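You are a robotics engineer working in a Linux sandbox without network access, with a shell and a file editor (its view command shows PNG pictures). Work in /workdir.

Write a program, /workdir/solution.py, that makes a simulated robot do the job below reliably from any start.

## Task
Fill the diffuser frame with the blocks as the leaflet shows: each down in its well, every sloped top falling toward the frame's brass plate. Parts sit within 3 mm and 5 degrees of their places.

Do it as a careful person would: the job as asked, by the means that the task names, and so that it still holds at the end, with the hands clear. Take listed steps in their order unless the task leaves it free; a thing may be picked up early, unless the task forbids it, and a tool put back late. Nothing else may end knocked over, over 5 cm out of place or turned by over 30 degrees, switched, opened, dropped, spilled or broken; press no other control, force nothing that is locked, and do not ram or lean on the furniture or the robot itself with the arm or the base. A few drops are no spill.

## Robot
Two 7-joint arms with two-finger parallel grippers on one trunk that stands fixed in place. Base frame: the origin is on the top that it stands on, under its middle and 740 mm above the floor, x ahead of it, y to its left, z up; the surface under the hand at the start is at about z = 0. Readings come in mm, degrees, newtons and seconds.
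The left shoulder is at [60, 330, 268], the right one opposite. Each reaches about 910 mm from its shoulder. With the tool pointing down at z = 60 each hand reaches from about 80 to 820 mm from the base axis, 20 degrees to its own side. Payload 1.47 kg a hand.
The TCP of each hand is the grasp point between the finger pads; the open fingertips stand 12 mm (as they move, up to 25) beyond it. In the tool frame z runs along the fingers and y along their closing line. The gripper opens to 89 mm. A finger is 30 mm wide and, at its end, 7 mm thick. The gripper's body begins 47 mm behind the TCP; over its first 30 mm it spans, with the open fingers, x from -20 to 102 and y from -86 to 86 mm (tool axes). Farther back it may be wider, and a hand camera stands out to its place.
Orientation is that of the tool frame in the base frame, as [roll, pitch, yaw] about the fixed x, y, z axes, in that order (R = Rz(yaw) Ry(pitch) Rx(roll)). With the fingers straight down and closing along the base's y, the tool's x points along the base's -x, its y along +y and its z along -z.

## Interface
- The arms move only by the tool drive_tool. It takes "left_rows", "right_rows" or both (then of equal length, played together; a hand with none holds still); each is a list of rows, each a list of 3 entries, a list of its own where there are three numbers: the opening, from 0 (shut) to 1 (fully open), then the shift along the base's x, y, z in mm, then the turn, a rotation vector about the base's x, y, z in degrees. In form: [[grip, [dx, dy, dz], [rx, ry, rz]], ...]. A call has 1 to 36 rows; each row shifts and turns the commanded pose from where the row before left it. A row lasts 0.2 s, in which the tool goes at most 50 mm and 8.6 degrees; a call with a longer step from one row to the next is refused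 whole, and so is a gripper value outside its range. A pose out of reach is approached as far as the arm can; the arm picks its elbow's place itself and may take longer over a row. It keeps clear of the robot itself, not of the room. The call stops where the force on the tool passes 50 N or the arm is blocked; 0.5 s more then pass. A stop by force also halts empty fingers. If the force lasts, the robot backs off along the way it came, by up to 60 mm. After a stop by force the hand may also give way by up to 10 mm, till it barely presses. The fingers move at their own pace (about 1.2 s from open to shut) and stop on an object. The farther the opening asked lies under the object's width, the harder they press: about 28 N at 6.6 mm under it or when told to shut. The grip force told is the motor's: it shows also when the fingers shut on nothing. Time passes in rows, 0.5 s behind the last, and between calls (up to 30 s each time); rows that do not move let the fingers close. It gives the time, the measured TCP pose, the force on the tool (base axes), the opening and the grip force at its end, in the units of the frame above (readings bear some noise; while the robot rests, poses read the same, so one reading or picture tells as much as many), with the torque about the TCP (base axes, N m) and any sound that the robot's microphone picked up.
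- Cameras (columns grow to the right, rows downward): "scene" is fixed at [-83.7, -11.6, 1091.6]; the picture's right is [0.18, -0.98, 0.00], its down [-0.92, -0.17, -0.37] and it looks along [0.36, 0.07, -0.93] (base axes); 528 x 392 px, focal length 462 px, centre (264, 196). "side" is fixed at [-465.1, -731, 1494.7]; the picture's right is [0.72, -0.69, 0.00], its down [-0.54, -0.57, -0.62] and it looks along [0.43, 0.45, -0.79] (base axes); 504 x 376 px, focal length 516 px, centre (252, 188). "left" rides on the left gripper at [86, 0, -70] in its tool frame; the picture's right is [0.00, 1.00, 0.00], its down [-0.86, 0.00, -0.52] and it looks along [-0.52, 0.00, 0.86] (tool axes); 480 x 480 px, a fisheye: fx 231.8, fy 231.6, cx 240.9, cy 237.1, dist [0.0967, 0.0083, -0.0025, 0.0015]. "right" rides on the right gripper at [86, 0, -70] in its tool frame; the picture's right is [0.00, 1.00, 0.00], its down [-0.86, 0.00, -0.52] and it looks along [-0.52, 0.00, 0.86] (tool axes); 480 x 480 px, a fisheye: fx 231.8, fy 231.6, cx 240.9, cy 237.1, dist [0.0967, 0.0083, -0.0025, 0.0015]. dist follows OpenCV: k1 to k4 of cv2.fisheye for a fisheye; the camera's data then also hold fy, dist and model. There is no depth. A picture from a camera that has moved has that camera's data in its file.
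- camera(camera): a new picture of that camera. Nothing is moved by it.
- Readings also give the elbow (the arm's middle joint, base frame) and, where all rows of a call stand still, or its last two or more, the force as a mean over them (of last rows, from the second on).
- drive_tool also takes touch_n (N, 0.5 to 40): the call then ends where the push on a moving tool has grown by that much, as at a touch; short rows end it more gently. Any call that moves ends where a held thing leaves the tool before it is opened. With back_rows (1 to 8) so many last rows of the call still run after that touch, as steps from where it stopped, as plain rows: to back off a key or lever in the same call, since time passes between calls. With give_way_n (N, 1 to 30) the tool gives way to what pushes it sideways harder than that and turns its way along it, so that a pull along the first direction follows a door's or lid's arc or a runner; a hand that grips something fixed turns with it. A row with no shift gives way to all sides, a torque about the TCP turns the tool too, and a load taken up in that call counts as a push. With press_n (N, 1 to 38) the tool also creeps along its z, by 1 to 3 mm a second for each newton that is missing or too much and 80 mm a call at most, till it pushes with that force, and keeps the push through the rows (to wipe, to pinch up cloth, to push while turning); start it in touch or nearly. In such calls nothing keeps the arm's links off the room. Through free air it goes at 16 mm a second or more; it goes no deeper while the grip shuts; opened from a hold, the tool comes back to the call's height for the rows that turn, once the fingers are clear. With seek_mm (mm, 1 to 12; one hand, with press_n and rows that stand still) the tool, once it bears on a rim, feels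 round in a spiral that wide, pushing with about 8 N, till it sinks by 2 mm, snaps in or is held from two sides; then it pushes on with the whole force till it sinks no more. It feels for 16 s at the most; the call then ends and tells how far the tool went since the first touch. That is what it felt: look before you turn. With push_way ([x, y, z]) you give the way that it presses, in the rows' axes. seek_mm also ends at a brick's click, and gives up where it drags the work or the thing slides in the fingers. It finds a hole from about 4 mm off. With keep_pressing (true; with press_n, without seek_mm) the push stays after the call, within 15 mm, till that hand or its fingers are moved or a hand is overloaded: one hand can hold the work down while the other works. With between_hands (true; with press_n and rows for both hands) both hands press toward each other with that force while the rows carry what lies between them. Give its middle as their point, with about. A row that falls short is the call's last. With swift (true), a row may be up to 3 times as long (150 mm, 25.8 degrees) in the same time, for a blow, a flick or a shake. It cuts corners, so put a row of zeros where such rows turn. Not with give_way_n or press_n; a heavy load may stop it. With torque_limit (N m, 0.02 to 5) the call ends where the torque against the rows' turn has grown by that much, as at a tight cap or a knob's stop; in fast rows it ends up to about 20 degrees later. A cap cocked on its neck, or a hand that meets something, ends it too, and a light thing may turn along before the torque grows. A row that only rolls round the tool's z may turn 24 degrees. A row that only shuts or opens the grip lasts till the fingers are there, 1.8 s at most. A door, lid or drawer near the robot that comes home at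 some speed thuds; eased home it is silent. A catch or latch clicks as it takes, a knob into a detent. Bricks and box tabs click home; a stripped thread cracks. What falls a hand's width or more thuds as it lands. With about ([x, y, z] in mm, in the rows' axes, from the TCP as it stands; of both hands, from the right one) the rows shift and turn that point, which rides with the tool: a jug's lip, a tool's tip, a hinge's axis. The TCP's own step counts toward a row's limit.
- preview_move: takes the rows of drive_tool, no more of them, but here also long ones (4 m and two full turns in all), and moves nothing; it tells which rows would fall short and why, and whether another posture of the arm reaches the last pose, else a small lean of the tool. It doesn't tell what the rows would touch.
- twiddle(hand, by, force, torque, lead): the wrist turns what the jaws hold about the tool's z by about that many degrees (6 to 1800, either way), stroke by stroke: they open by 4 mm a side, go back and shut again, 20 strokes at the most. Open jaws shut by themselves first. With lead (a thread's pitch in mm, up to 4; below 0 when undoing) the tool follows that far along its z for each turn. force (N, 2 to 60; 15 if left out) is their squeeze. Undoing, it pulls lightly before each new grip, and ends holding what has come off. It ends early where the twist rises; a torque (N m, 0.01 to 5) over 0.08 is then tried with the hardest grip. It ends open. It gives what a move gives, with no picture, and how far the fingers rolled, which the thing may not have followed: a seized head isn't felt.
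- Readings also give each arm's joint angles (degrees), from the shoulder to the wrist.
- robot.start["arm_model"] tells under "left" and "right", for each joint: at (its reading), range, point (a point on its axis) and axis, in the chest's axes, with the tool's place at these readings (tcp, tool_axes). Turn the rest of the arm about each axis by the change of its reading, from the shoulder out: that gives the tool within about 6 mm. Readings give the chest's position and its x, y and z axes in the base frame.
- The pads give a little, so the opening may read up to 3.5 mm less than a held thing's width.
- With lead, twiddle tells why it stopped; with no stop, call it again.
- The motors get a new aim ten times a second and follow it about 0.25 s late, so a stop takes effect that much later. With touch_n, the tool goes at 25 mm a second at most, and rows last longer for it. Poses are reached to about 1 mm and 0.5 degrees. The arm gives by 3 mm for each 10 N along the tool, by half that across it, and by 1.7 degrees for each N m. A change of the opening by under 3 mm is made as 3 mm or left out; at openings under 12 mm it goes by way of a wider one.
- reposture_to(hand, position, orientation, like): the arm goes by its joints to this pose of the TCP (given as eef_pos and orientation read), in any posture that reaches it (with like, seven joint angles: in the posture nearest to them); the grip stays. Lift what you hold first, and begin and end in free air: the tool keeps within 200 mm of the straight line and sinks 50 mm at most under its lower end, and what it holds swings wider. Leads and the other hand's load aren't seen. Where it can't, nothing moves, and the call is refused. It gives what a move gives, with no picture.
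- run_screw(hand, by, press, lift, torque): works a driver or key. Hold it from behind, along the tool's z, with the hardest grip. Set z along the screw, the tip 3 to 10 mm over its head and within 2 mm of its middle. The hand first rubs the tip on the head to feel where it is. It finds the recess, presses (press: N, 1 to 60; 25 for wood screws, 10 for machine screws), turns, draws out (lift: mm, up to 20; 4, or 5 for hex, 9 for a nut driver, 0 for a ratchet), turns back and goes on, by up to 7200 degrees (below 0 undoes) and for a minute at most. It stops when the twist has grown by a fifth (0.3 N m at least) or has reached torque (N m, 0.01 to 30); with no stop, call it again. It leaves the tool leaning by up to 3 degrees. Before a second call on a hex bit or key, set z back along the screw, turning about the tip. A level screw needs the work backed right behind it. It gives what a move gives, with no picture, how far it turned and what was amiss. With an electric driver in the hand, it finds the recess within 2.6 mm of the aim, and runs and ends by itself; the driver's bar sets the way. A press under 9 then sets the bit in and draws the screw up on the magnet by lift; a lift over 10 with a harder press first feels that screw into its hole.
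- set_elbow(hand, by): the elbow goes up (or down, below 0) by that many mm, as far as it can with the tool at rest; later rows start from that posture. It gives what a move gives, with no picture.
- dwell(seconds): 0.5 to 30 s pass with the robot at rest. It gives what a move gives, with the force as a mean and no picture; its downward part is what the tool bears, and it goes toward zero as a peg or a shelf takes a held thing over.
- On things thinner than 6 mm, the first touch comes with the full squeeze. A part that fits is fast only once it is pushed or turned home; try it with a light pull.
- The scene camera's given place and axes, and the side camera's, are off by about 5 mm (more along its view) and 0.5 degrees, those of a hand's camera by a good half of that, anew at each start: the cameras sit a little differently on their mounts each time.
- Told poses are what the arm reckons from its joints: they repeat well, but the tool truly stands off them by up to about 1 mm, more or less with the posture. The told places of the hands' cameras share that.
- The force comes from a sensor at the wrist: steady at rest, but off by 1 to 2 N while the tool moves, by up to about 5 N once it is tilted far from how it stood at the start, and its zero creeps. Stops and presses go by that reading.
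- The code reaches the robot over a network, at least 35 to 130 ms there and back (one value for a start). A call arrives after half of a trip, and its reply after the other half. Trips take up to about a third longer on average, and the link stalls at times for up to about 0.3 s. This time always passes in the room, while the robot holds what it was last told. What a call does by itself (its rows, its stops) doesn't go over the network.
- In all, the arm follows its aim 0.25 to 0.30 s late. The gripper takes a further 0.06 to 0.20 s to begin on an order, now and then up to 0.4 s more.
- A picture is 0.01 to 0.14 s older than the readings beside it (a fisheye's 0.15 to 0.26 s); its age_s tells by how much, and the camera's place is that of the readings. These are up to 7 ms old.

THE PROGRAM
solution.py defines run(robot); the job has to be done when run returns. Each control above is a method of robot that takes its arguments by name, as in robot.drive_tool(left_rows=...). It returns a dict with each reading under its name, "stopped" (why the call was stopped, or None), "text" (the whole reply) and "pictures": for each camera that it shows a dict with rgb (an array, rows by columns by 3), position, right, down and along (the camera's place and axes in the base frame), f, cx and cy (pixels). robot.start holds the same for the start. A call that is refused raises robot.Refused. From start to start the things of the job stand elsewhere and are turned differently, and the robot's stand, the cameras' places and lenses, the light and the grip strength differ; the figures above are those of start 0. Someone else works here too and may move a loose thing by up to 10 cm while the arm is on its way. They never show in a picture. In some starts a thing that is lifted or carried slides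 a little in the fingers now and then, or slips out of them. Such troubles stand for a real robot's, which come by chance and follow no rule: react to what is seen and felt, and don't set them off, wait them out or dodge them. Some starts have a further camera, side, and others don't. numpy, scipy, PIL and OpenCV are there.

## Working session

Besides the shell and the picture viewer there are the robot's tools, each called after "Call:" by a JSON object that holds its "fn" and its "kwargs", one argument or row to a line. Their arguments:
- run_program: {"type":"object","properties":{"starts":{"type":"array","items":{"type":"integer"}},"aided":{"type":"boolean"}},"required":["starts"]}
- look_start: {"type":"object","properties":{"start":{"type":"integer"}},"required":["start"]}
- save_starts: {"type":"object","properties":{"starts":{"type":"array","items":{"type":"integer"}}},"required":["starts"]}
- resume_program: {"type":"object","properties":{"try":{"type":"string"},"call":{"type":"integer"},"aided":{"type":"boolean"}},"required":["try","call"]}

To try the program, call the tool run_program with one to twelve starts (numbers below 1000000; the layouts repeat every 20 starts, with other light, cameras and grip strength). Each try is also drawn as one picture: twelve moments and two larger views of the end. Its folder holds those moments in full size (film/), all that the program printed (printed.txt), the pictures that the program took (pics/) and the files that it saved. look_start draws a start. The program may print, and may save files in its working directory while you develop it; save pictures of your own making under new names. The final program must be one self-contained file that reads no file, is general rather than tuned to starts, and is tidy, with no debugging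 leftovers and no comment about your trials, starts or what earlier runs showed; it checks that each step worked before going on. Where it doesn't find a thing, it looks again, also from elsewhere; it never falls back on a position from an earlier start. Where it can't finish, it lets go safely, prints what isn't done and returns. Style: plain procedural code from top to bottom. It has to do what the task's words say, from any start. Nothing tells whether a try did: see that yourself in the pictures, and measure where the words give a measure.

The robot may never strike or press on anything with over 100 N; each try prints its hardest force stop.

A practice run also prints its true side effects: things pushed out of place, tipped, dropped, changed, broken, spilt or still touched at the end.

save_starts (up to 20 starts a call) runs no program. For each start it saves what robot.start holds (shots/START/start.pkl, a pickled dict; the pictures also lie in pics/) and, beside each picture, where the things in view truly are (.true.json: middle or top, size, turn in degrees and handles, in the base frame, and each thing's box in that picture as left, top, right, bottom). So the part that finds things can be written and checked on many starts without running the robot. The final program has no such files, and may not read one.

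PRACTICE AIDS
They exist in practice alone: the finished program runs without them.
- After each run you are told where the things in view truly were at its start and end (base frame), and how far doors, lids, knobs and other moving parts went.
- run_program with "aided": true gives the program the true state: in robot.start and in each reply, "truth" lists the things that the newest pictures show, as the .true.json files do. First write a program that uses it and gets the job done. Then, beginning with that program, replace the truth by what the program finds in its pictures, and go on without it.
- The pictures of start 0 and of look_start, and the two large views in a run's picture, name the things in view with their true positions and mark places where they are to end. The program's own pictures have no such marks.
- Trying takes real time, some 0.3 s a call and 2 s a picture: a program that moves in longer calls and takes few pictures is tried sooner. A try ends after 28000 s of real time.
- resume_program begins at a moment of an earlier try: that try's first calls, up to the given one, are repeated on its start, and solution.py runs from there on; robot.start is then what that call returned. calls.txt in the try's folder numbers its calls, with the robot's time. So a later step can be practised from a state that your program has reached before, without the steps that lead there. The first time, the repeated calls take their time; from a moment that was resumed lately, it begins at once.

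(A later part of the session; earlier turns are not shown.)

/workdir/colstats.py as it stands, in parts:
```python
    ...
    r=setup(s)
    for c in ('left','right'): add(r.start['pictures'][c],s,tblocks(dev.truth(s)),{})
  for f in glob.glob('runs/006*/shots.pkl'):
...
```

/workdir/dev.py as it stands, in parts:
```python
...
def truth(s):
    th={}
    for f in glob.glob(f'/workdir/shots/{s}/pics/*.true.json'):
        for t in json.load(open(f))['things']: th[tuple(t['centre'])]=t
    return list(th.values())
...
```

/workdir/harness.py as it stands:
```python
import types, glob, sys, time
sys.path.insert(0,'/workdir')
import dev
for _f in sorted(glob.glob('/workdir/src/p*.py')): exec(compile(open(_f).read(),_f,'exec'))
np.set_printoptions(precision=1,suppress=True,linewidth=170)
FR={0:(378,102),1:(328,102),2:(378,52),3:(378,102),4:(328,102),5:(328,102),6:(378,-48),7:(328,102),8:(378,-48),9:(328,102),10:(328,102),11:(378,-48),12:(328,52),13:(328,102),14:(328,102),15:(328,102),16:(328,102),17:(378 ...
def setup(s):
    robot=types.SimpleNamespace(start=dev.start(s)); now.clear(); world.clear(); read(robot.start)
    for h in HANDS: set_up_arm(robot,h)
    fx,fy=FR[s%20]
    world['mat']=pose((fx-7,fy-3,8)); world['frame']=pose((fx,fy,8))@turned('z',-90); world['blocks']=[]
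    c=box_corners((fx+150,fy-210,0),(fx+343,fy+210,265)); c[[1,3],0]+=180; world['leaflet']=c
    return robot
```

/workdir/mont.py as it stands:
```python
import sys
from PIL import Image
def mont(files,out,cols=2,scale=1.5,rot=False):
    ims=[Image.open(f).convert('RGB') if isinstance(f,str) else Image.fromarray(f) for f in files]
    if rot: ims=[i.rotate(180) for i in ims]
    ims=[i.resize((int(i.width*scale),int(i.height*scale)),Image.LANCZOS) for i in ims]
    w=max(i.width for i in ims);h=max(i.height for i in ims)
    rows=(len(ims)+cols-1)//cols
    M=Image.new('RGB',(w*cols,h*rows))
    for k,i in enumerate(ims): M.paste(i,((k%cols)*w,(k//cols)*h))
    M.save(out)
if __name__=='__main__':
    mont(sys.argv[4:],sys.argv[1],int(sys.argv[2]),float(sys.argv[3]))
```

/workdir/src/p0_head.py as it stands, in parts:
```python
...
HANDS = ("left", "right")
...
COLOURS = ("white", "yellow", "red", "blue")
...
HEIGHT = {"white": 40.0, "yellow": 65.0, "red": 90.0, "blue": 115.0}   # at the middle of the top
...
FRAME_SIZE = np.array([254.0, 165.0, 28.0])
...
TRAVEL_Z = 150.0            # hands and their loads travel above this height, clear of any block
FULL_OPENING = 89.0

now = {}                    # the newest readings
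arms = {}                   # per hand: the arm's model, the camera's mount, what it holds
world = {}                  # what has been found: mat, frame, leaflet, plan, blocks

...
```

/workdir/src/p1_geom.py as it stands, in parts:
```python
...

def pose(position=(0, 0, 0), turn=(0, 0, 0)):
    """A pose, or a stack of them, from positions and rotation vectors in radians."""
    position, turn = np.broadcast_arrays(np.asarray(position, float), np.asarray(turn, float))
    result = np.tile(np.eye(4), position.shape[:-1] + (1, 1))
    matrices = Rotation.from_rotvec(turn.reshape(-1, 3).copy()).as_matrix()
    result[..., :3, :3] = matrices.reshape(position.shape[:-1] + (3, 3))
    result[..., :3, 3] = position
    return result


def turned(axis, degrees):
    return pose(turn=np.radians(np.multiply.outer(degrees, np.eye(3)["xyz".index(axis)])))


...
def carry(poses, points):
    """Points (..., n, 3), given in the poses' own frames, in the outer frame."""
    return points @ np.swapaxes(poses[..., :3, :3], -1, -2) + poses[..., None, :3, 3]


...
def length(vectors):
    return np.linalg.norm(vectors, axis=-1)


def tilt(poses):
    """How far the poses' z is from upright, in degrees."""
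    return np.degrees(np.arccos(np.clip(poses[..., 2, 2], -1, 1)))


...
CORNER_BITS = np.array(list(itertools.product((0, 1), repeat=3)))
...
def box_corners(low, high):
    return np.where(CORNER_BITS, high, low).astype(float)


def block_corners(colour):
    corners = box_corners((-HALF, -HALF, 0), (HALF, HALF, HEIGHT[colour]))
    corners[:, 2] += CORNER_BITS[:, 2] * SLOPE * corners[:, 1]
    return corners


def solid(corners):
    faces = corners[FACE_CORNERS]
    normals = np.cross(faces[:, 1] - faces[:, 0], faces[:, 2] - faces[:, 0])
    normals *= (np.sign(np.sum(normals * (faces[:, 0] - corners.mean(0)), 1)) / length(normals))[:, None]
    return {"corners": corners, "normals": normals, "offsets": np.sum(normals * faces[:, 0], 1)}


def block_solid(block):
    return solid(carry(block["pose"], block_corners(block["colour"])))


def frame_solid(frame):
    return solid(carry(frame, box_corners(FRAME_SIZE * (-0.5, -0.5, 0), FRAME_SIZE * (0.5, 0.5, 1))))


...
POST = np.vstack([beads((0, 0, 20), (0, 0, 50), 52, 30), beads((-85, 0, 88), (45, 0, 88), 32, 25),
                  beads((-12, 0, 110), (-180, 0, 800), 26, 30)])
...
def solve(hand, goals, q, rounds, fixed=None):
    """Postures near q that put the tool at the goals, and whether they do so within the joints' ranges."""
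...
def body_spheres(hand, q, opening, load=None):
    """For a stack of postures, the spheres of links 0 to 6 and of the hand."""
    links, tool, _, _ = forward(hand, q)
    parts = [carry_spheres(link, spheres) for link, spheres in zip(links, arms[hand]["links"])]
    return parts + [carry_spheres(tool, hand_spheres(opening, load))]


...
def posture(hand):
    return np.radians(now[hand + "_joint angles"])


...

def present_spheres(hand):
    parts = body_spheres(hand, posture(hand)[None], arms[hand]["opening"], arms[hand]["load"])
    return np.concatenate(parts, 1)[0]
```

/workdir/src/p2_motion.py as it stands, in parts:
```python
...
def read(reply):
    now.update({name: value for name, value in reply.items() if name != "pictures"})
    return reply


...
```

View /tmp/m.png

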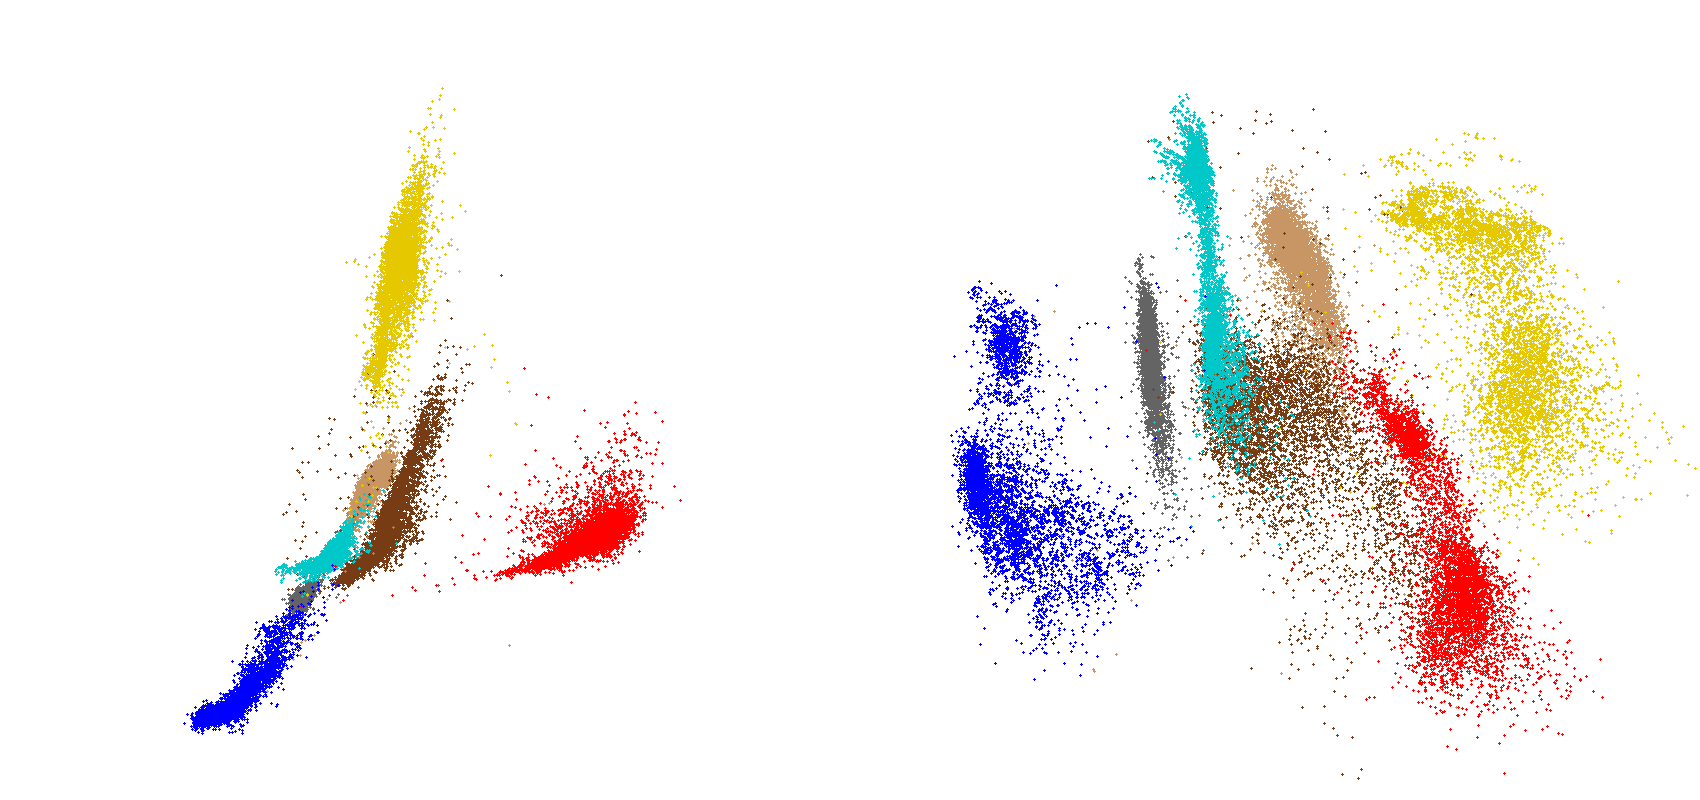

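```bash
cd /workdir; cat > src/p3_views.py <<'EOF'
# ---------------------------------------------------------------- pictures

def eye(view):
    """The camera's pose, corrected by what has been learned about its mount."""
    return view["told"] @ mounts.get(view["camera"], np.eye(4))


def project(view, points):
    camera = eye(view)
    local = (points - camera[:3, 3]) @ camera[:3, :3]
    radius = np.hypot(local[..., 0], local[..., 1]) + 1e-9
    angle = np.minimum(np.arctan2(radius, local[..., 2]), 1.45)
    if view["dist"] is None:
        bent = np.tan(angle)
    else:
        bent = angle * np.polyval(np.append(view["dist"][::-1], 1), angle * angle)
    return view["centre"] + view["focal"] * local[..., :2] * (bent / radius)[..., None]


def sample(image, pixels):
    """The image's values at the pixels; zero outside it."""
    shape = pixels.shape[:-1]
    count = int(np.prod(shape))
    where = np.zeros((count // 1024 + 1, 1024, 2), np.float32)
    where.reshape(-1, 2)[:count] = pixels.reshape(-1, 2)
    values = cv2.remap(image, where, None, cv2.INTER_LINEAR)
    return values.reshape((-1,) + image.shape[2:])[:count].reshape(shape + image.shape[2:])


def robot_depth(view):
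    """For each pixel, how far away it meets the robot; zero where the lens shows nothing."""
    camera = eye(view)
    spheres = np.vstack([POST] + [present_spheres(hand, loaded=False) for hand in HANDS])
    rays = spheres[:, :3] - camera[:3, 3]
    distance = length(rays)
    ahead = (distance > spheres[:, 3] + 25) & (rays @ camera[:3, 2] > 0.2 * distance - spheres[:, 3])
    order = np.flatnonzero(ahead)[np.argsort(-distance[ahead])]
    rays, distance = rays[order] / distance[order, None], distance[order]
    spread = np.tan(np.arcsin((spheres[order, 3] + distance / 100) / distance))
    first = np.cross(rays, camera[:3, 0] + 0.01)
    first /= length(first)[:, None]
    around = np.radians(np.arange(0, 360, 30))[:, None, None]
    rims = rays + spread[:, None] * (np.cos(around) * first + np.sin(around) * np.cross(rays, first))
    depth = np.full(view["image"].shape[:2], 5000, np.float32)
    for outline, far in zip(project(view, camera[:3, 3] + rims).swapaxes(0, 1), distance):
        cv2.fillConvexPoly(depth, np.int32(np.round(outline)), far)
    depth[length(np.moveaxis(np.indices(depth.shape)[::-1], 0, -1) - view["centre"]) > view["reach"]] = 0
    depth[[0, 1, -2, -1]] = depth[:, [0, 1, -2, -1]] = 0
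    return depth


def in_sight(view, points, shapes=()):
    """Which points are in the picture, and hidden neither by the robot nor by the solids."""
    origin = eye(view)[:3, 3]
    rays = points - origin
    seen = sample(view["depth"], np.round(project(view, points))) > length(rays)
    for shape in shapes:
        rate = rays[seen] @ shape["normals"].T + 1e-9
        part = (shape["offsets"] + 0.7 - shape["normals"] @ origin) / rate
        enters, leaves = np.where(rate < 0, part, 0).max(-1), np.where(rate > 0, part, 9).min(-1)
        seen[seen] = (enters > leaves) | (enters > 1 - 3.5 / length(rays[seen]))
    return seen


def grid(*axes):
    return np.stack(np.meshgrid(*axes, indexing="ij"), -1)


def balance(view):
    """Takes the colour of the grey mat as the camera's neutral."""
    points = carry(world["mat"], grid(np.arange(-140, 141, 10), np.arange(-400, 401, 10), [0]).reshape(-1, 3))
    values = sample(view["image"], project(view, points[in_sight(view, points)])) + 1
    values = values[np.abs(np.diff(np.log(values / NEUTRAL))).max(1) < 0.13]
    if len(values) > 60:
        neutrals[view["camera"]] = np.median(values, 0)


def evidence(view):
    """Per kind of surface, a map from -1 (surely not that) to 1 (surely that)."""
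    logs = np.log((view["image"] / neutrals.get(view["camera"], NEUTRAL) + 0.08) / 1.08).astype(np.float32)
    red, yellow, light = logs[..., 0] - logs[..., 1], logs[..., 1] - logs[..., 2], logs[..., 1]
    warm = red + yellow
    margins = {
        "white": [np.maximum((yellow - 0.065) / 0.03, (light - 0.4) / 0.1), (0.27 - yellow) / 0.04,
                  (0.035 - red + yellow) / 0.03, (light + 0.55) / 0.15],
        "yellow": [(yellow - 0.62) / 0.1, (0.22 + 0.3 * yellow - red) / 0.05],
        "red": [(red - 0.25 * yellow - 0.5) / 0.12],
        "blue": [(-0.13 - warm) / 0.08],
        "mat": [(0.17 - np.abs(warm)) / 0.06, (0.5 - light) / 0.1, (light + 0.8) / 0.2],
        "frame": [(red - 0.1) / 0.04, np.maximum(red - yellow + 0.02, -0.1 - 0.5 * light) / 0.05]}
    return {name: np.clip(np.min(parts, 0), -1, 1) for name, parts in margins.items()}


def make_view(camera, picture):
    told = pose(picture["position"])
    told[:3, :3] = Rotation.from_matrix(np.transpose([picture[k] for k in ("right", "down", "along")])).as_matrix()
    fisheye = picture.get("model") == "fisheye"
    view = {"camera": camera, "told": told, "dist": np.array(picture["dist"]) if fisheye else None,
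            "focal": np.array([picture["f"], picture.get("fy", picture["f"])]),
            "centre": np.array([picture["cx"], picture["cy"]]), "reach": 1.14 * picture["f"] if fisheye else 9999,
            "image": cv2.GaussianBlur(picture["rgb"].astype(np.float32), (0, 0), 0.7)}
    view["depth"] = robot_depth(view)
    if "mat" in world:
        balance(view)
    view["evidence"] = evidence(view)
    return view


def look(robot, camera):
    """A picture, taken once the arm has come to rest."""
    read(robot.dwell(seconds=0.5))
    return make_view(camera, read(robot.camera(camera=camera))["pictures"][camera])


# ---------------------------------------------------------------- fitting a body's edges to pictures

OFFSETS = np.arange(-9, 9.1, 0.5)       # pixels searched across an edge, from inside to outside


def edge_model(corners, spacing):
    """Points on a solid's edges, with the edges' directions and the normals of the faces that meet there."""
    normals = solid(corners)["normals"]
    points, directions, faces = [], [], []
    for axis in range(3):
        for start in np.flatnonzero(CORNER_BITS[:, axis] == 0):
            run = corners[start + (4, 2, 1)[axis]] - corners[start]
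            count = int(length(run) / spacing)
            points += list(corners[start] + np.outer(np.linspace(0.5, count - 0.5, count) / count, run))
            directions += [run / length(run)] * count
            faces += [normals[[2 * k + CORNER_BITS[start, k] for k in range(3) if k != axis]]] * count
    return {"points": np.array(points), "directions": np.array(directions), "faces": np.array(faces),
            "middle": corners.mean(0)}


MODELS = {colour: edge_model(block_corners(colour), 4.0) for colour in COLOURS}
MODELS["frame"] = edge_model(frame_solid(np.eye(4))["corners"], 5.0)


def find_edges(view, kind, at, shapes):
    """Looks across each visible edge point of a body for steps in the picture. Returns the points,
    how many pixels a shift of theirs moves the edge, and the steps' offsets and strengths."""
    model, origin = MODELS[kind], eye(view)[:3, 3]
    points = carry(at, model["points"])
    toward = (origin - points) / length(origin - points)[:, None]
    facing = np.einsum("nfk,nk->nf", model["faces"] @ at[:3, :3].T, toward)
    outline = facing.min(1) < 0
    use = (facing.max(1) > 0.06) & (outline | (facing.min(1) > 0.12))
    use[use] = in_sight(view, points[use], shapes)
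    if use.sum() < 4:
        return None
    points, outline = points[use], outline[use]
    pixels = project(view, points)
    rates = project(view, points[:, None] + np.eye(3)) - pixels[:, None]
    along = np.einsum("nk,nkp->np", model["directions"][use] @ at[:3, :3].T, rates)
    along /= length(along)[:, None] + 1e-9
    across = along[:, ::-1] * (1, -1)
    across *= np.sign(np.sum(across * (pixels - project(view, carry(at, model["middle"][None]))), 1))[:, None]
    lines = pixels[:, None] + OFFSETS[:, None] * across[:, None]
    colours = np.mean([sample(view["image"], lines + aside * along[:, None]) for aside in (-1.3, 0, 1.3)], 0)
    steps = length(colours[:, 2:] - colours[:, :-2]) / (colours[:, 1:-1].mean(-1) + 25)
    before, middle, after = steps[:, :-2], steps[:, 1:-1], steps[:, 2:]
    peak = (middle > before) & (middle >= after)
    offsets = OFFSETS[2:-2] + 0.25 * peak * (after - before) / np.maximum(2 * middle - before - after, 1e-6)
    strengths = peak * middle ** 2 / (middle ** 2 + 0.06 ** 2)
    # A true edge has the body's colour on its inner side; on its outer side only where it is a crease.
    own = (1 + sample(view["evidence"][kind], lines)) / 2
    inner, outer = own[:, np.maximum(np.arange(-2, len(OFFSETS) - 6), 0)], np.roll(own, -4, 1)[:, 2:-2]
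    strengths *= (0.15 + 0.85 * inner) * np.where(outline[:, None], 1 - 0.6 * outer, 0.3 + 0.7 * outer)
    return points, np.einsum("nkp,np->nk", rates, across), offsets, strengths


def agreement(offsets, strengths, shifts, width):
    return strengths * np.exp(-0.5 * ((offsets - shifts[:, None]) / width) ** 2)


def best_change(jacobian, offsets, strengths, drift, spread, widths):
    """The change of the unknowns that lays the edges on the steps, against a prior of that spread."""
    change = np.zeros(jacobian.shape[1])
    for width in widths:
        weights = agreement(offsets, strengths, jacobian @ change, width)
        total = weights.sum(1) + 1e-9
        trust = total / (total + 0.25) / (0.5 + width) ** 2
        change = np.linalg.solve((jacobian.T * trust) @ jacobian + np.diag(spread ** -2.0),
                                 jacobian.T @ (trust * (weights * offsets).sum(1) / total) - drift / spread ** 2)
    return change


def twist_rates(points, pulls, about):
    """Pixels of edge shift per mm along, and per degree about, the axes of a pose."""
    turning = np.radians(np.cross(points - about[:3, 3], pulls))
    return np.hstack([pulls @ about[:3, :3], turning @ about[:3, :3]])


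def twisted(change):
    return pose(change[:3], np.radians(change[3:]))


WIDTHS = ((4, 4, 3, 3, 2.2, 2.2), (3, 2.2, 1.6, 1.6, 1.2, 1.2), (1.2, 0.9, 0.7, 0.7))


def fit(kind, start, views, spread, shapes=(), axes=None):
    """Moves a body from a first guess onto its edges in the views. The spread tells how far it may be
    off along and about the axes. Returns its pose, the mean agreement and the number of points seen."""
    about = np.eye(4) if axes is None else axes.copy()
    about[:3, 3] = carry(start, MODELS[kind]["middle"][None])[0]
    at, drift = start, np.zeros(6)
    for widths in WIDTHS:
        found = [edges for edges in (find_edges(view, kind, at, shapes) for view in views) if edges]
        if not found:
            return start, 0.0, 0
        points, pulls, offsets, strengths = map(np.concatenate, zip(*found))
        jacobian = twist_rates(points, pulls, about)
        change = best_change(jacobian, offsets, strengths, drift, np.array(spread, float), widths)
        drift = drift + change
        at = about @ twisted(drift) @ np.linalg.inv(about) @ start
    return at, agreement(offsets, strengths, jacobian @ change, 0.9).max(1).mean(), len(points)


def calibrate(views, bodies):
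    """Learns how the hand cameras sit on their mounts, from bodies that rest on the desk."""
    spread = np.array([3, 3, 3, 0.4, 0.4, 0.4] * 2 + [10, 10, 0.3, 0.1, 0.1, 5] * len(bodies))
    drift = np.zeros(len(spread))
    for widths in ((6, 6, 5, 5, 4, 4),) + WIDTHS + WIDTHS[1:]:
        rows = []
        abouts = [pose(body["pose"][:3, 3]) for body in bodies]
        for view, (index, body) in itertools.product(views, enumerate(bodies)):
            edges = find_edges(view, body["colour"], body["pose"], ())
            if edges:
                points, pulls, offsets, strengths = edges
                jacobian = np.zeros((len(points), len(bodies) + 2, 6))
                jacobian[:, HANDS.index(view["camera"])] = -twist_rates(points, pulls, eye(view))
                jacobian[:, index + 2] = twist_rates(points, pulls, abouts[index])
                rows.append((jacobian.reshape(len(points), -1), offsets, strengths))
        change = best_change(*map(np.concatenate, zip(*rows)), drift, spread, widths)
        drift += change
        for hand, part in zip(HANDS, drift.reshape(-1, 6)):
            mounts[hand] = twisted(part)
        for body, about, part in zip(bodies, abouts, change.reshape(-1, 6)[2:]):
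            body["pose"] = about @ twisted(part) @ np.linalg.inv(about) @ body["pose"]


EOF
python - <<'EOF'
import re
p='/workdir/src/p0_head.py'; s=open(p).read()
s=s.replace('''world = {} ''','''mounts = {}                 # per hand camera: how it truly sits, seen from its told pose
neutrals = {}               # per camera: how it shows the grey mat
world = {} ''').replace("the arm's model, the camera's mount, what it holds","the arm's model, its opening, what it holds").replace("FULL_OPENING = 89.0\n","FULL_OPENING = 89.0\nNEUTRAL = np.array([93.0, 88.0, 85.0])      # how a camera shows the mat, till that is measured\n")
open(p,'w').write(s)
p='/workdir/src/p1_geom.py'; s=open(p).read()
s=s.replace('''def present_spheres(hand):
    parts = body_spheres(hand, posture(hand)[None], arms[hand]["opening"], arms[hand]["load"])''','''def present_spheres(hand, loaded=True):
    parts = body_spheres(hand, posture(hand)[None], arms[hand]["opening"], loaded and arms[hand]["load"])''')
open(p,'w').write(s)
EOF
cat >> harness.py <<'EOF'
import pickle
from mont import mont
COL={46:'white',71:'yellow',96:'red',121:'blue'}
def tblocks(T):
    out=[]
    for t in T:
        if 'block' not in t['name']: continue
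        c=COL[int(t['size'][2])]; h=t['size'][2]
        R=turned('z',t['yaw'])
        if t['tilt']>45: R=R@turned('y',90)
        out.append({'colour':c,'pose':pose(t['centre'])@R@pose((0,0,-h/2)),'tilt':t['tilt'],'t':t})
    return out
def load_views(f,cams=HANDS):
    V=[]
    for sh in pickle.load(open(f,'rb')):
        if sh['cam'] not in cams: continue
        now.update(sh['now'])
        for h in HANDS: arms[h]['opening']=now[h+'_gripper_width']
        v=make_view(sh['cam'],sh['pic']); v.update(tag=sh['tag'],rgb=sh['pic']['rgb'],truth=sh['truth'],now=dict(sh['now'])); V.append(v)
    return V
def draw(v,bodies,scale=2,mask=True,shapes=()):
    im=cv2.resize(v['rgb'] if 'rgb' in v else np.uint8(v['image']),None,fx=scale,fy=scale,interpolation=cv2.INTER_CUBIC)
    if mask:
        m=cv2.resize(np.uint8(v['depth']<4000),None,fx=scale,fy=scale,interpolation=cv2.INTER_NEAREST)
        cv2.drawContours(im,cv2.findContours(m,cv2.RETR_LIST,cv2.CHAIN_APPROX_NONE)[0],-1,(255,0,255),1)
    for kind,at in bodies:
        e=find_edges(v,kind,at,shapes)
        if e:
            ag=agreement(e[2],e[3],np.zeros(len(e[0])),0.9).max(1)
            for p,a in zip(project(v,e[0]),ag):
                cv2.circle(im,tuple(int(round(x*16)) for x in (p+0.5)*scale-0.5),14,(0,255,0) if a>0.4 else (255,255,0) if a>0.15 else (255,0,0),-1,cv2.LINE_AA,4)
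    return im
def desc(at,kind=None):
    c=at[:3,3] if kind in(None,'frame') else carry(at,np.array([[0,0,HEIGHT[kind]/2+3]]))[0]
    return '%7.1f %7.1f %6.1f yaw %7.1f tilt %5.1f'%(*c,np.degrees(np.arctan2(at[1,0],at[0,0])),tilt(at))
def showmounts():
    for h,m in mounts.items(): print('  mount',h,m[:3,3].round(2).tolist(),np.degrees(Rotation.from_matrix(m[:3,:3]).as_rotvec()).round(2).tolist())
EOF
cat > t_cal.py <<'EOF'
exec(open('harness.py').read())
for s in (5,8,9,12,15,17):
    setup(s); mounts.clear(); t=time.time()
    V=load_views(f'runs/006_start{s}/shots.pkl'); t1=time.time()
    fr={'colour':'frame','pose':world['frame']@pose((3,-2,0))}
    calibrate(V,[fr]); print(s,FR[s],desc(fr['pose']),t1-t,time.time()-t1); showmounts()
    for v in V:
        at,sc,n=fit('frame',fr['pose'],[v],(5,5,.1,.05,.05,3)); print('     ',v['camera'],v['tag'],desc(at),round(sc,2),n)
    if s==5: mont([draw(v,[('frame',fr['pose'])]) for v in (V[3],V[4],V[10],V[13])],'/tmp/m.png',2,1)
EOF
python t_cal.py
```

```text
5 (328, 102)   327.5   102.5    7.6 yaw   -90.0 tilt   0.1 0.6107370853424072 0.26119399070739746
  mount left [3.45, 3.41, -9.75] [-0.16, -0.29, 0.43]
  mount right [-0.08, 2.14, -4.18] [-0.31, 0.22, -0.11]
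      left survey   327.8   102.5    7.6 yaw   -89.9 tilt   0.1 0.58 209
      left survey   326.4   101.5    7.6 yaw   -90.0 tilt   0.1 0.65 226
      left survey   327.8   102.6    7.6 yaw   -90.1 tilt   0.1 0.7 166
      left frame   327.6   102.8    7.6 yaw   -90.0 tilt   0.1 0.66 166
      left frame   327.4   102.8    7.6 yaw   -89.9 tilt   0.1 0.64 225
      left frame   327.3   104.6    7.6 yaw   -90.1 tilt   0.1 0.62 166
      left frame   327.6   103.8    7.6 yaw   -90.2 tilt   0.1 0.41 176
      right survey   330.7   105.1    7.6 yaw   -90.5 tilt   0.1 0.35 179
      right survey   327.5   102.9    7.6 yaw   -90.1 tilt   0.1 0.58 210
      right survey   327.0   103.6    7.6 yaw   -90.0 tilt   0.1 0.5 95
      right frame   328.1   102.2    7.6 yaw   -89.5 tilt   0.1 0.52 166
      right frame   328.0   102.6    7.6 yaw   -90.0 tilt   0.1 0.64 219
      right frame   328.0   101.8    7.6 yaw   -90.0 tilt   0.1 0.56 166
      right frame   327.2   101.9    7.6 yaw   -89.9 tilt   0.1 0.51 176
      right leaflet   325.6   102.3    7.6 yaw   -90.1 tilt   0.1 0.65 114
8 (378, -48)   379.6   -48.6    7.6 yaw   -90.0 tilt   0.1 0.5433571338653564 0.2595045566558838
  mount left [3.8, 2.11, -6.71] [-0.13, -0.17, -0.18]
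  mount right [-1.57, 3.0, -8.93] [-0.35, -0.02, -0.3]
      left survey   379.7   -56.4    7.6 yaw   -89.4 tilt   0.1 0.48 133
      left survey   379.3   -49.6    7.5 yaw   -90.1 tilt   0.1 0.59 184
      left survey   380.0   -48.8    7.5 yaw   -90.1 tilt   0.1 0.65 151
      left frame   378.0   -47.9    7.5 yaw   -90.3 tilt   0.1 0.64 166
      left frame   379.4   -49.0    7.6 yaw   -90.0 tilt   0.1 0.68 226
      left frame   379.0   -49.0    7.5 yaw   -90.2 tilt   0.1 0.58 166
      left frame   376.6   -47.4    7.5 yaw   -90.1 tilt   0.1 0.47 176
      right survey   380.9   -41.6    7.6 yaw   -90.2 tilt   0.1 0.44 193
      right survey   378.8   -48.4    7.6 yaw   -89.8 tilt   0.1 0.64 176
      right survey   380.8   -48.5    7.5 yaw   -89.8 tilt   0.1 0.68 216
      right frame   379.0   -48.7    7.6 yaw   -89.7 tilt   0.1 0.56 166
      right frame   380.2   -49.4    7.6 yaw   -89.9 tilt   0.1 0.62 226
      right frame   379.8   -49.0    7.5 yaw   -89.9 tilt   0.1 0.6 166
      right frame   380.4   -48.3    7.5 yaw   -90.1 tilt   0.1 0.47 176
      right leaflet   376.8   -48.6    7.5 yaw   -89.9 tilt   0.1 0.77 116
9 (328, 102)   328.0   102.6    7.6 yaw   -90.0 tilt   0.0 0.3763093948364258 0.2377018928527832
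  mount left [2.17, 0.83, -3.86] [-0.27, 0.04, 0.45]
  mount right [2.34, -2.7, -7.88] [-0.97, 0.06, -0.04]
      left survey   328.2   103.1    7.5 yaw   -89.8 tilt   0.0 0.54 209
      left survey   326.2   101.7    7.6 yaw   -90.0 tilt   0.0 0.65 226
      left survey   327.9   102.8    7.6 yaw   -90.0 tilt   0.0 0.71 161
      left frame   327.6   102.3    7.5 yaw   -90.0 tilt   0.0 0.63 166
      left frame   327.9   102.6    7.6 yaw   -89.9 tilt   0.0 0.65 225
      left frame   326.7   102.7    7.5 yaw   -90.0 tilt   0.0 0.59 166
      left frame   325.3   103.1    7.6 yaw   -90.0 tilt   0.0 0.43 176
      right survey   329.3   112.2    7.6 yaw   -90.5 tilt   0.0 0.5 181
      right survey   327.7   103.1    7.5 yaw   -89.9 tilt   0.0 0.63 213
      right survey   327.7   103.8    7.6 yaw   -89.9 tilt   0.0 0.69 56
      right frame   328.3   102.7    7.5 yaw   -89.7 tilt   0.0 0.58 166
      right frame   329.2   102.8    7.6 yaw   -90.0 tilt   0.0 0.65 226
      right frame   328.9   102.4    7.6 yaw   -90.2 tilt   0.0 0.58 166
      right frame   328.2   102.1    7.5 yaw   -90.1 tilt   0.0 0.49 176
      right leaflet   327.5   102.6    7.5 yaw   -89.7 tilt   0.0 0.69 148
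12 (328, 52)   328.9    51.9    7.7 yaw   -90.1 tilt   0.1 0.3996241092681885 0.2425854206085205
  mount left [-0.03, 1.16, -3.2] [-0.08, -0.03, -0.1]
  mount right [-3.33, 1.77, -7.5] [-0.2, 0.43, -0.01]
      left survey   329.1    53.7    7.7 yaw   -89.9 tilt   0.1 0.55 209
      left survey   328.5    51.2    7.7 yaw   -90.0 tilt   0.1 0.7 226
      left survey   327.6    52.0    7.7 yaw   -90.1 tilt   0.1 0.74 167
      left frame   329.0    51.0    7.7 yaw   -90.1 tilt   0.1 0.67 166
      left frame   329.1    50.2    7.8 yaw   -90.1 tilt   0.1 0.66 223
      left frame   328.6    52.3    7.7 yaw   -90.2 tilt   0.2 0.61 166
      left frame   327.8    52.3    7.7 yaw   -90.2 tilt   0.2 0.45 173
      right survey   332.1    53.2    7.7 yaw   -90.7 tilt   0.1 0.35 195
      right survey   328.3    53.3    7.6 yaw   -89.8 tilt   0.2 0.63 264
      right survey   328.4    52.0    7.7 yaw   -89.8 tilt   0.1 0.58 120
      right frame   329.6    52.7    7.7 yaw   -89.9 tilt   0.2 0.57 166
      right frame   329.5    51.7    7.7 yaw   -90.2 tilt   0.1 0.66 226
      right frame   329.4    51.7    7.7 yaw   -90.0 tilt   0.1 0.58 166
      right frame   329.0    51.3    7.6 yaw   -90.3 tilt   0.1 0.4 176
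      right leaflet   326.7    52.0    7.8 yaw   -90.3 tilt   0.1 0.71 115
15 (328, 102)   328.7   101.8    7.6 yaw   -90.0 tilt   0.2 0.3437228202819824 0.2858312129974365
  mount left [1.37, 0.88, -3.98] [0.0, -0.27, 0.35]
  mount right [-0.68, -0.46, -7.62] [-0.67, 0.29, 0.12]
      left survey   328.6   103.0    7.6 yaw   -89.8 tilt   0.1 0.49 209
      left survey   328.3   100.6    7.6 yaw   -89.9 tilt   0.2 0.63 226
      left survey   328.2   101.7    7.6 yaw   -90.0 tilt   0.1 0.61 168
      left frame   328.6   101.4    7.6 yaw   -90.0 tilt   0.1 0.59 166
      left frame   328.8   101.4    7.7 yaw   -90.0 tilt   0.1 0.61 226
      left frame   328.2   101.8    7.6 yaw   -90.0 tilt   0.2 0.53 166
      left frame   327.5   101.9    7.6 yaw   -89.9 tilt   0.2 0.42 176
      right survey   330.0   110.0    7.6 yaw   -90.2 tilt   0.2 0.44 180
      right survey   328.2   103.4    7.6 yaw   -90.0 tilt   0.1 0.65 212
      right survey   329.1   103.1    7.6 yaw   -90.1 tilt   0.1 0.6 98
      right frame   328.8   102.0    7.6 yaw   -89.8 tilt   0.2 0.56 166
      right frame   329.5   102.2    7.7 yaw   -90.1 tilt   0.2 0.68 226
      right frame   329.3   101.8    7.6 yaw   -90.2 tilt   0.1 0.6 166
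      right frame   328.5   101.6    7.6 yaw   -90.2 tilt   0.2 0.45 176
      right leaflet   326.9   101.9    7.6 yaw   -90.1 tilt   0.1 0.76 118
17 (378, 102)   378.8   101.2    7.5 yaw   -90.2 tilt   0.1 0.3215615749359131 0.22209382057189941
  mount left [-0.89, 1.03, -2.45] [-0.02, -0.08, 0.08]
  mount right [-1.15, 1.46, -5.1] [-0.54, 0.03, -0.18]
      left survey   378.7   101.7    7.5 yaw   -90.1 tilt   0.1 0.55 200
      left survey   378.2   100.9    7.6 yaw   -90.8 tilt   0.1 0.45 176
      left survey   378.5   101.5    7.5 yaw   -90.2 tilt   0.1 0.68 226
      left frame   378.2   101.3    7.6 yaw   -90.3 tilt   0.1 0.66 166
      left frame   378.9   100.9    7.6 yaw   -90.1 tilt   0.1 0.62 226
      left frame   378.3   102.9    7.6 yaw   -90.3 tilt   0.1 0.55 166
      left frame   379.9   103.0    7.6 yaw   -90.1 tilt   0.1 0.47 116
      right survey   381.9   111.6    7.5 yaw   -90.3 tilt   0.1 0.41 150
      right survey   377.1   101.8    7.5 yaw   -90.9 tilt   0.1 0.4 157
      right survey   379.7   101.5    7.5 yaw   -90.2 tilt   0.1 0.52 114
      right frame   379.3   101.0    7.5 yaw   -89.6 tilt   0.1 0.51 166
      right frame   379.2   100.6    7.6 yaw   -90.1 tilt   0.1 0.61 226
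      right frame   379.3   101.1    7.5 yaw   -90.0 tilt   0.1 0.58 166
      right frame   377.5   100.6    7.5 yaw   -90.1 tilt   0.1 0.46 176
      right leaflet   377.8   100.6    7.6 yaw   -90.0 tilt   0.1 0.69 114
```

View /tmp/m.png

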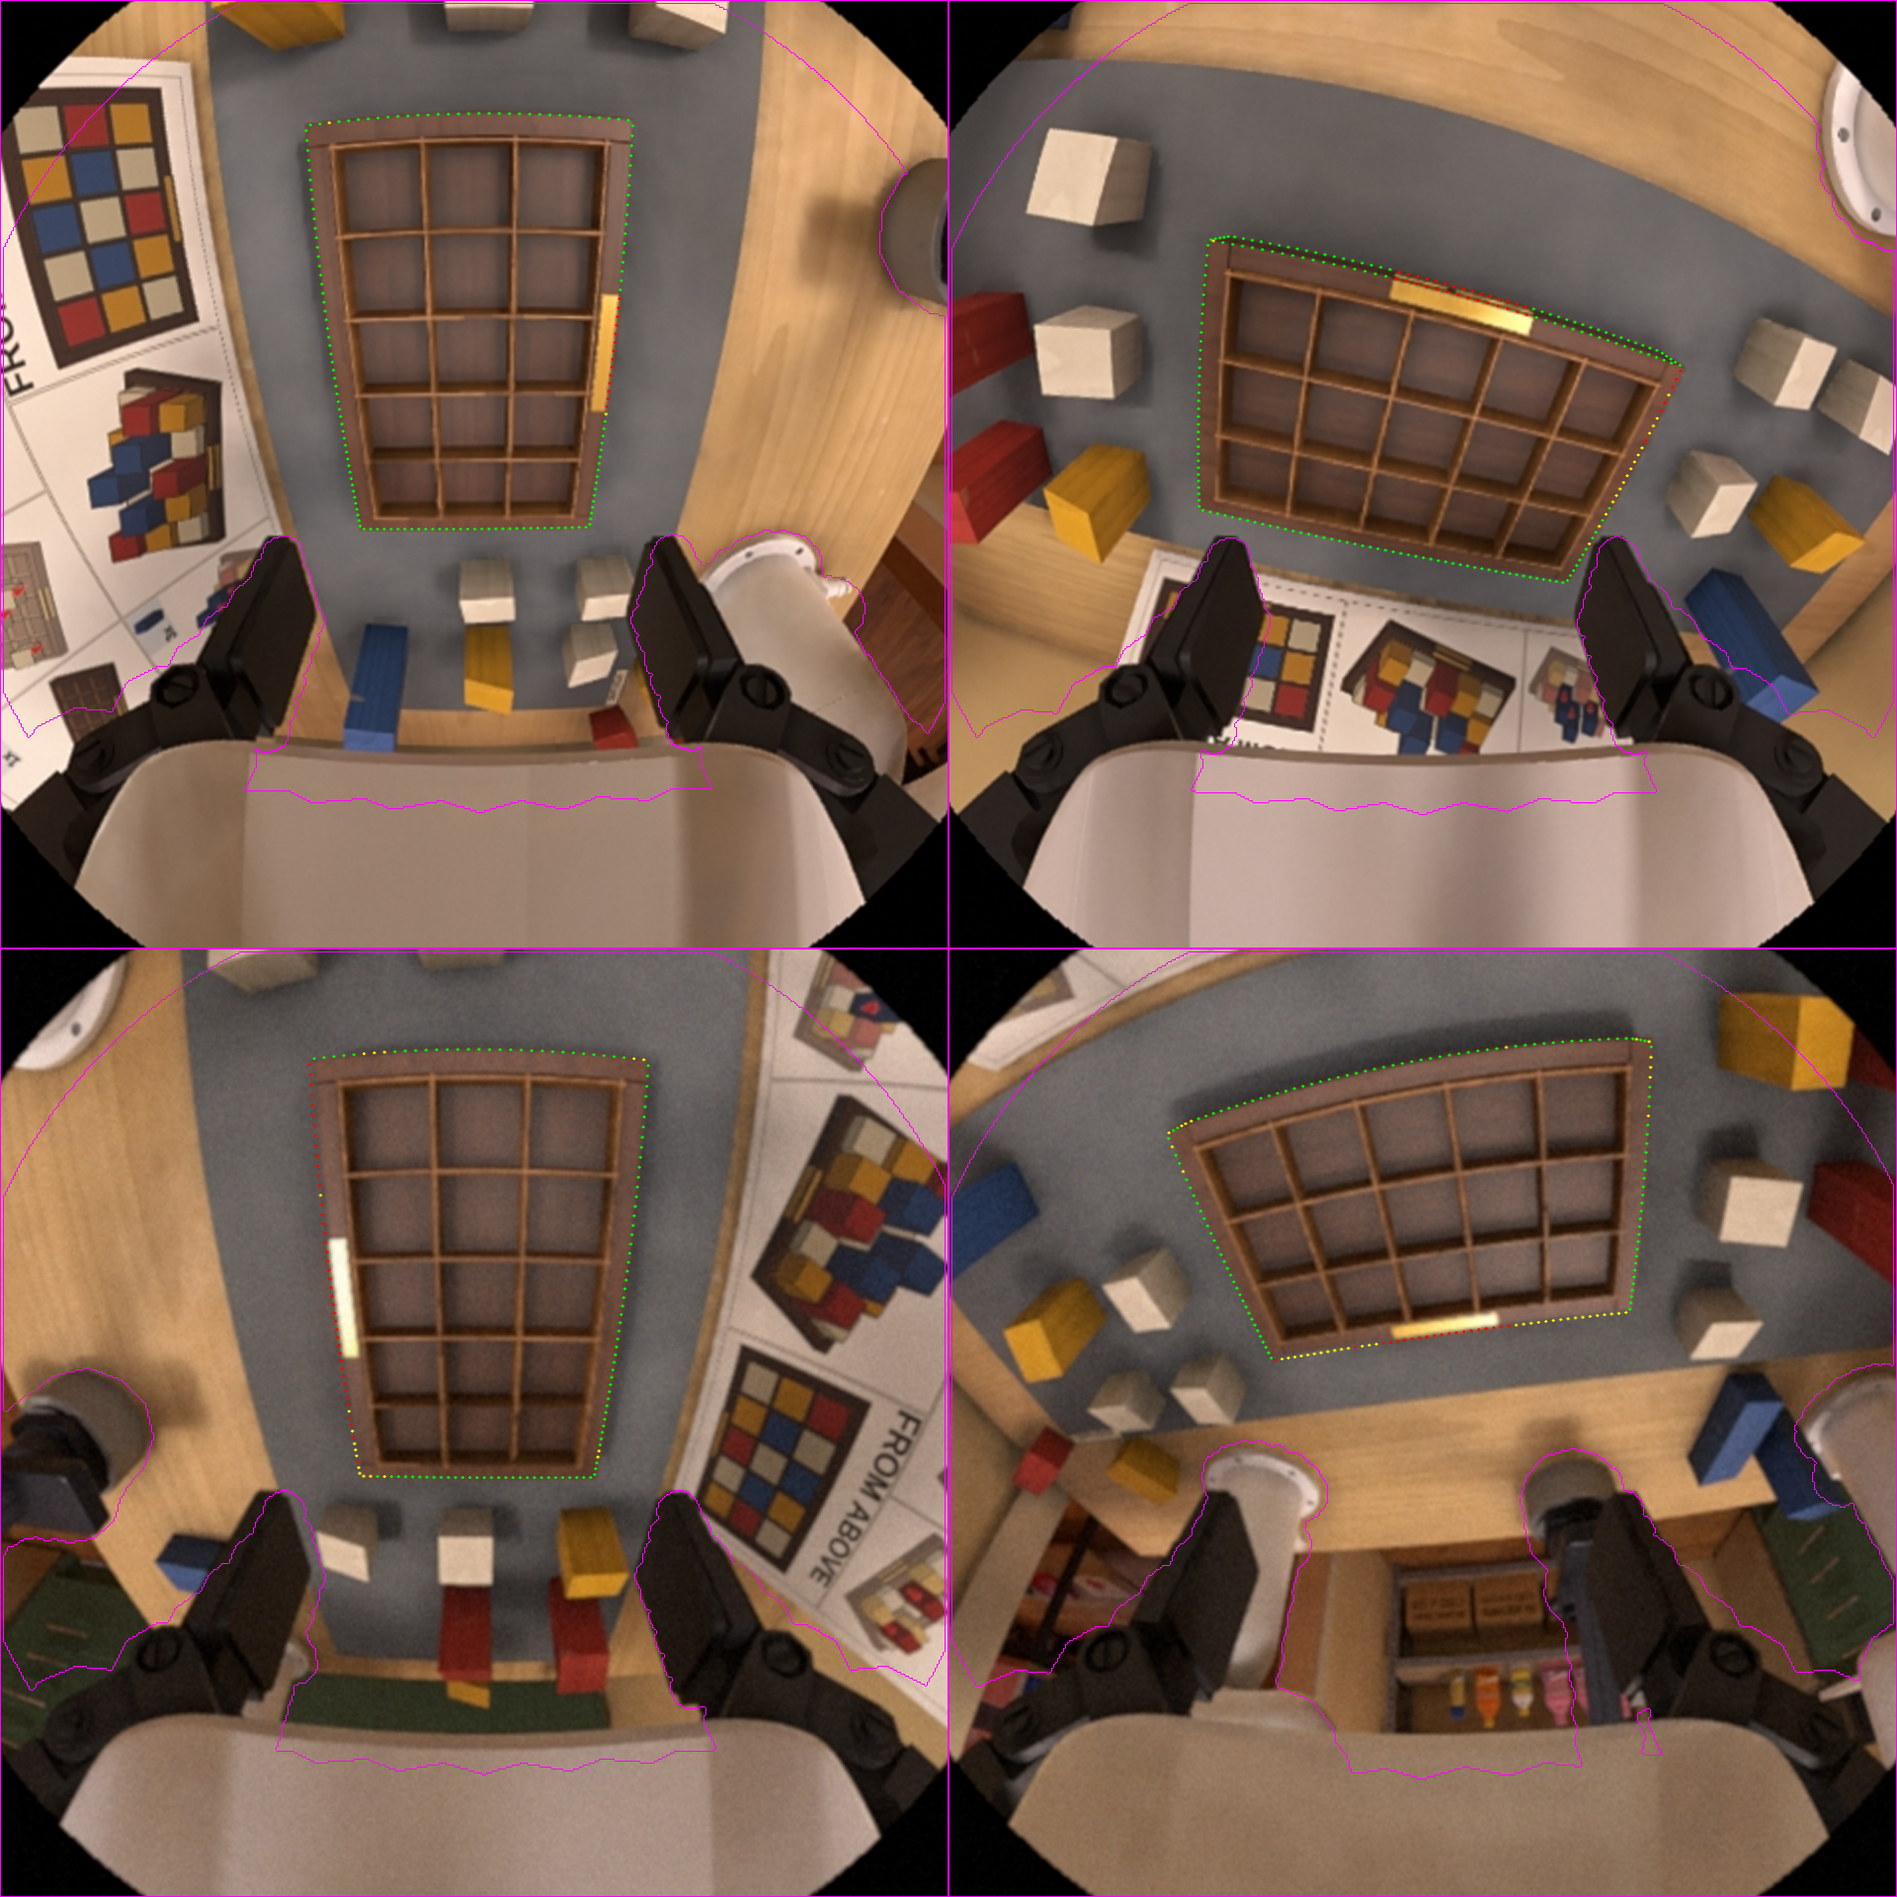

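```bash
cd /workdir; cat > t_geom.py <<'EOF'
exec(open('harness.py').read())
setup(0); mounts.clear()
V=load_views('runs/007_start0/shots.pkl')[:7]
B=[b for b in tblocks(dev.truth(0)) if b['tilt']==0 and not np.allclose(b['pose'][:2,3],(369,-93))]
from scipy.optimize import minimize
def setframe(hx,hy0,hy1,hz): MODELS['frame']=edge_model(box_corners((-hx,-hy0,0),(hx,hy1,hz)),5.0)
calibrate(V,B); showmounts()
for b in B: print(b['colour'],b['t']['centre'],b['t']['yaw'],desc(b['pose'],b['colour']),fit(b['colour'],b['pose'],V,(2,2,2,2,2,2),[block_solid(x) for x in B if x is not b])[1:])
# residuals per frame edge and view
F=world['frame']
for v in V:
    p,pull,off,st=find_edges(v,'frame',F,[block_solid(x) for x in B])
    loc=carry(np.linalg.inv(F),p); w=agreement(off,st,np.zeros(len(p)),3); o=off[np.arange(len(p)),w.argmax(1)]
    out=[]
    for name,ax,sg in (('x-',0,-1),('x+',0,1),('y-',1,-1),('y+',1,1)):
        for z in (28,0):
            m=(np.abs(loc[:,ax]-sg*FRAME_SIZE[ax]/2)<.1)&(np.abs(loc[:,2]-z)<.1)&(w.max(1)>.2)
            if m.sum()>4:
                pl=(pull@F[:3,:3])[m]; out.append('%s z%d: %.2f mm (dz rate %.2f)'%(name,z,np.median(o[m]/pl[:,ax])*sg,np.median(pl[:,2]/pl[:,ax])*sg))
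    print(v['tag'],' | '.join(out))
ims=[]
for v in (V[2],V[5],V[6]):
    X=grid(np.arange(-135,-55,.15),np.arange(-90,90,.15),[28.]).reshape(-1,3) if v is not V[2] else grid(np.arange(55,135,.15),np.arange(-90,90,.15),[28.]).reshape(-1,3)
    im=sample(v['rgb'].astype(np.float32),project(v,carry(F,X))).reshape(534,1200,3); im=np.uint8(np.clip(im*1.3,0,255))
    x0=X[0,0]
    for k in (-2.5,-1.5,1.5,2.5):
        r=int(round((k*44.5-x0)/.15))
        if 0<=r<534: im[r,::12]=(0,255,255)
    for k in (-1.5,-.5,.5,1.5): im[::12,int(round((k*44.5+90)/.15))]=(0,255,255)
    for y in (-82.5,82.5): im[::12,int(round((y+90)/.15))]=(0,255,0)
    im[int(round((np.sign(x0)*127-x0)/.15)),::12]=(0,255,0)
    ims.append(im)
mont(ims,'/tmp/m.png',1,1)
EOF
python t_geom.py
```

```text
  mount left [0.0, 0.0, 0.0] [0.0, 0.0, 0.0]
  mount right [1.58, -0.64, 2.74] [-0.01, -0.09, 0.08]
white [274.0, -93.0, 31.0] -94.0   274.5   -93.9   31.3 yaw   -94.5 tilt   0.3 (np.float64(0.7191981707317712), 522)
yellow [369.0, 382.0, 44.0] 89.0   368.1   382.8   44.0 yaw    89.5 tilt   0.0 (np.float64(0.7209567990399339), 90)
red [369.0, -178.0, 56.0] 6.0   370.4  -179.9   56.0 yaw     6.3 tilt   0.1 (np.float64(0.6049052710610116), 453)
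white [369.0, 297.0, 31.0] -175.0   368.7   297.9   31.1 yaw  -174.2 tilt   0.0 (np.float64(0.6539867887745622), 139)
yellow [369.0, -263.0, 44.0] -90.0   370.4  -263.7   44.1 yaw   -89.9 tilt   0.0 (np.float64(0.5919514740978244), 140)
yellow [464.0, -93.0, 44.0] 2.0   465.7   -93.5   43.8 yaw     3.0 tilt   0.2 (np.float64(0.7526390414568436), 697)
blue [245.0, -308.0, 69.0] 31.0   245.2  -310.9   69.0 yaw    33.5 tilt   0.0 (np.float64(0.43429796118812064), 52)
white [274.0, 382.0, 31.0] -93.0   273.5   382.0   31.0 yaw   -94.4 tilt   0.0 (np.float64(0.7096837148267418), 25)
blue [464.0, 382.0, 69.0] -6.0   463.9   384.2   68.8 yaw    -6.8 tilt   0.0 (np.float64(0.7646075074354927), 163)
red [464.0, -178.0, 56.0] -177.0   466.1  -179.6   55.9 yaw  -176.0 tilt   0.1 (np.float64(0.7875563726507738), 364)
red [369.0, 467.0, 56.0] -94.0   369.0   469.6   56.0 yaw   -93.9 tilt   0.0 (np.float64(0.9039747846148731), 5)
white [274.0, 297.0, 31.0] -174.0   273.2   297.7   31.0 yaw  -174.1 tilt   0.0 (np.float64(0.7813054278045723), 79)
hover x+ z28: -0.81 mm (dz rate 0.08) | y- z28: -3.87 mm (dz rate 0.33) | y+ z28: -0.58 mm (dz rate 0.40)
near x+ z28: -0.87 mm (dz rate 0.12) | y+ z28: -0.75 mm (dz rate 0.66)
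at x+ z28: -0.61 mm (dz rate 0.20) | y+ z28: -1.65 mm (dz rate 1.06)
shut x+ z28: -0.70 mm (dz rate 0.20) | y+ z28: -1.76 mm (dz rate 1.06)
up x+ z28: -0.72 mm (dz rate 0.07) | y- z28: -4.02 mm (dz rate 0.32) | y+ z28: -0.51 mm (dz rate 0.39)
over x- z28: -1.31 mm (dz rate 0.52) | x+ z28: -1.73 mm (dz rate 0.53) | y+ z28: -1.87 mm (dz rate 0.69)
low x- z28: -2.37 mm (dz rate 1.04) | x+ z28: -3.63 mm (dz rate 1.06) | y+ z28: -2.99 mm (dz rate 1.39)
```

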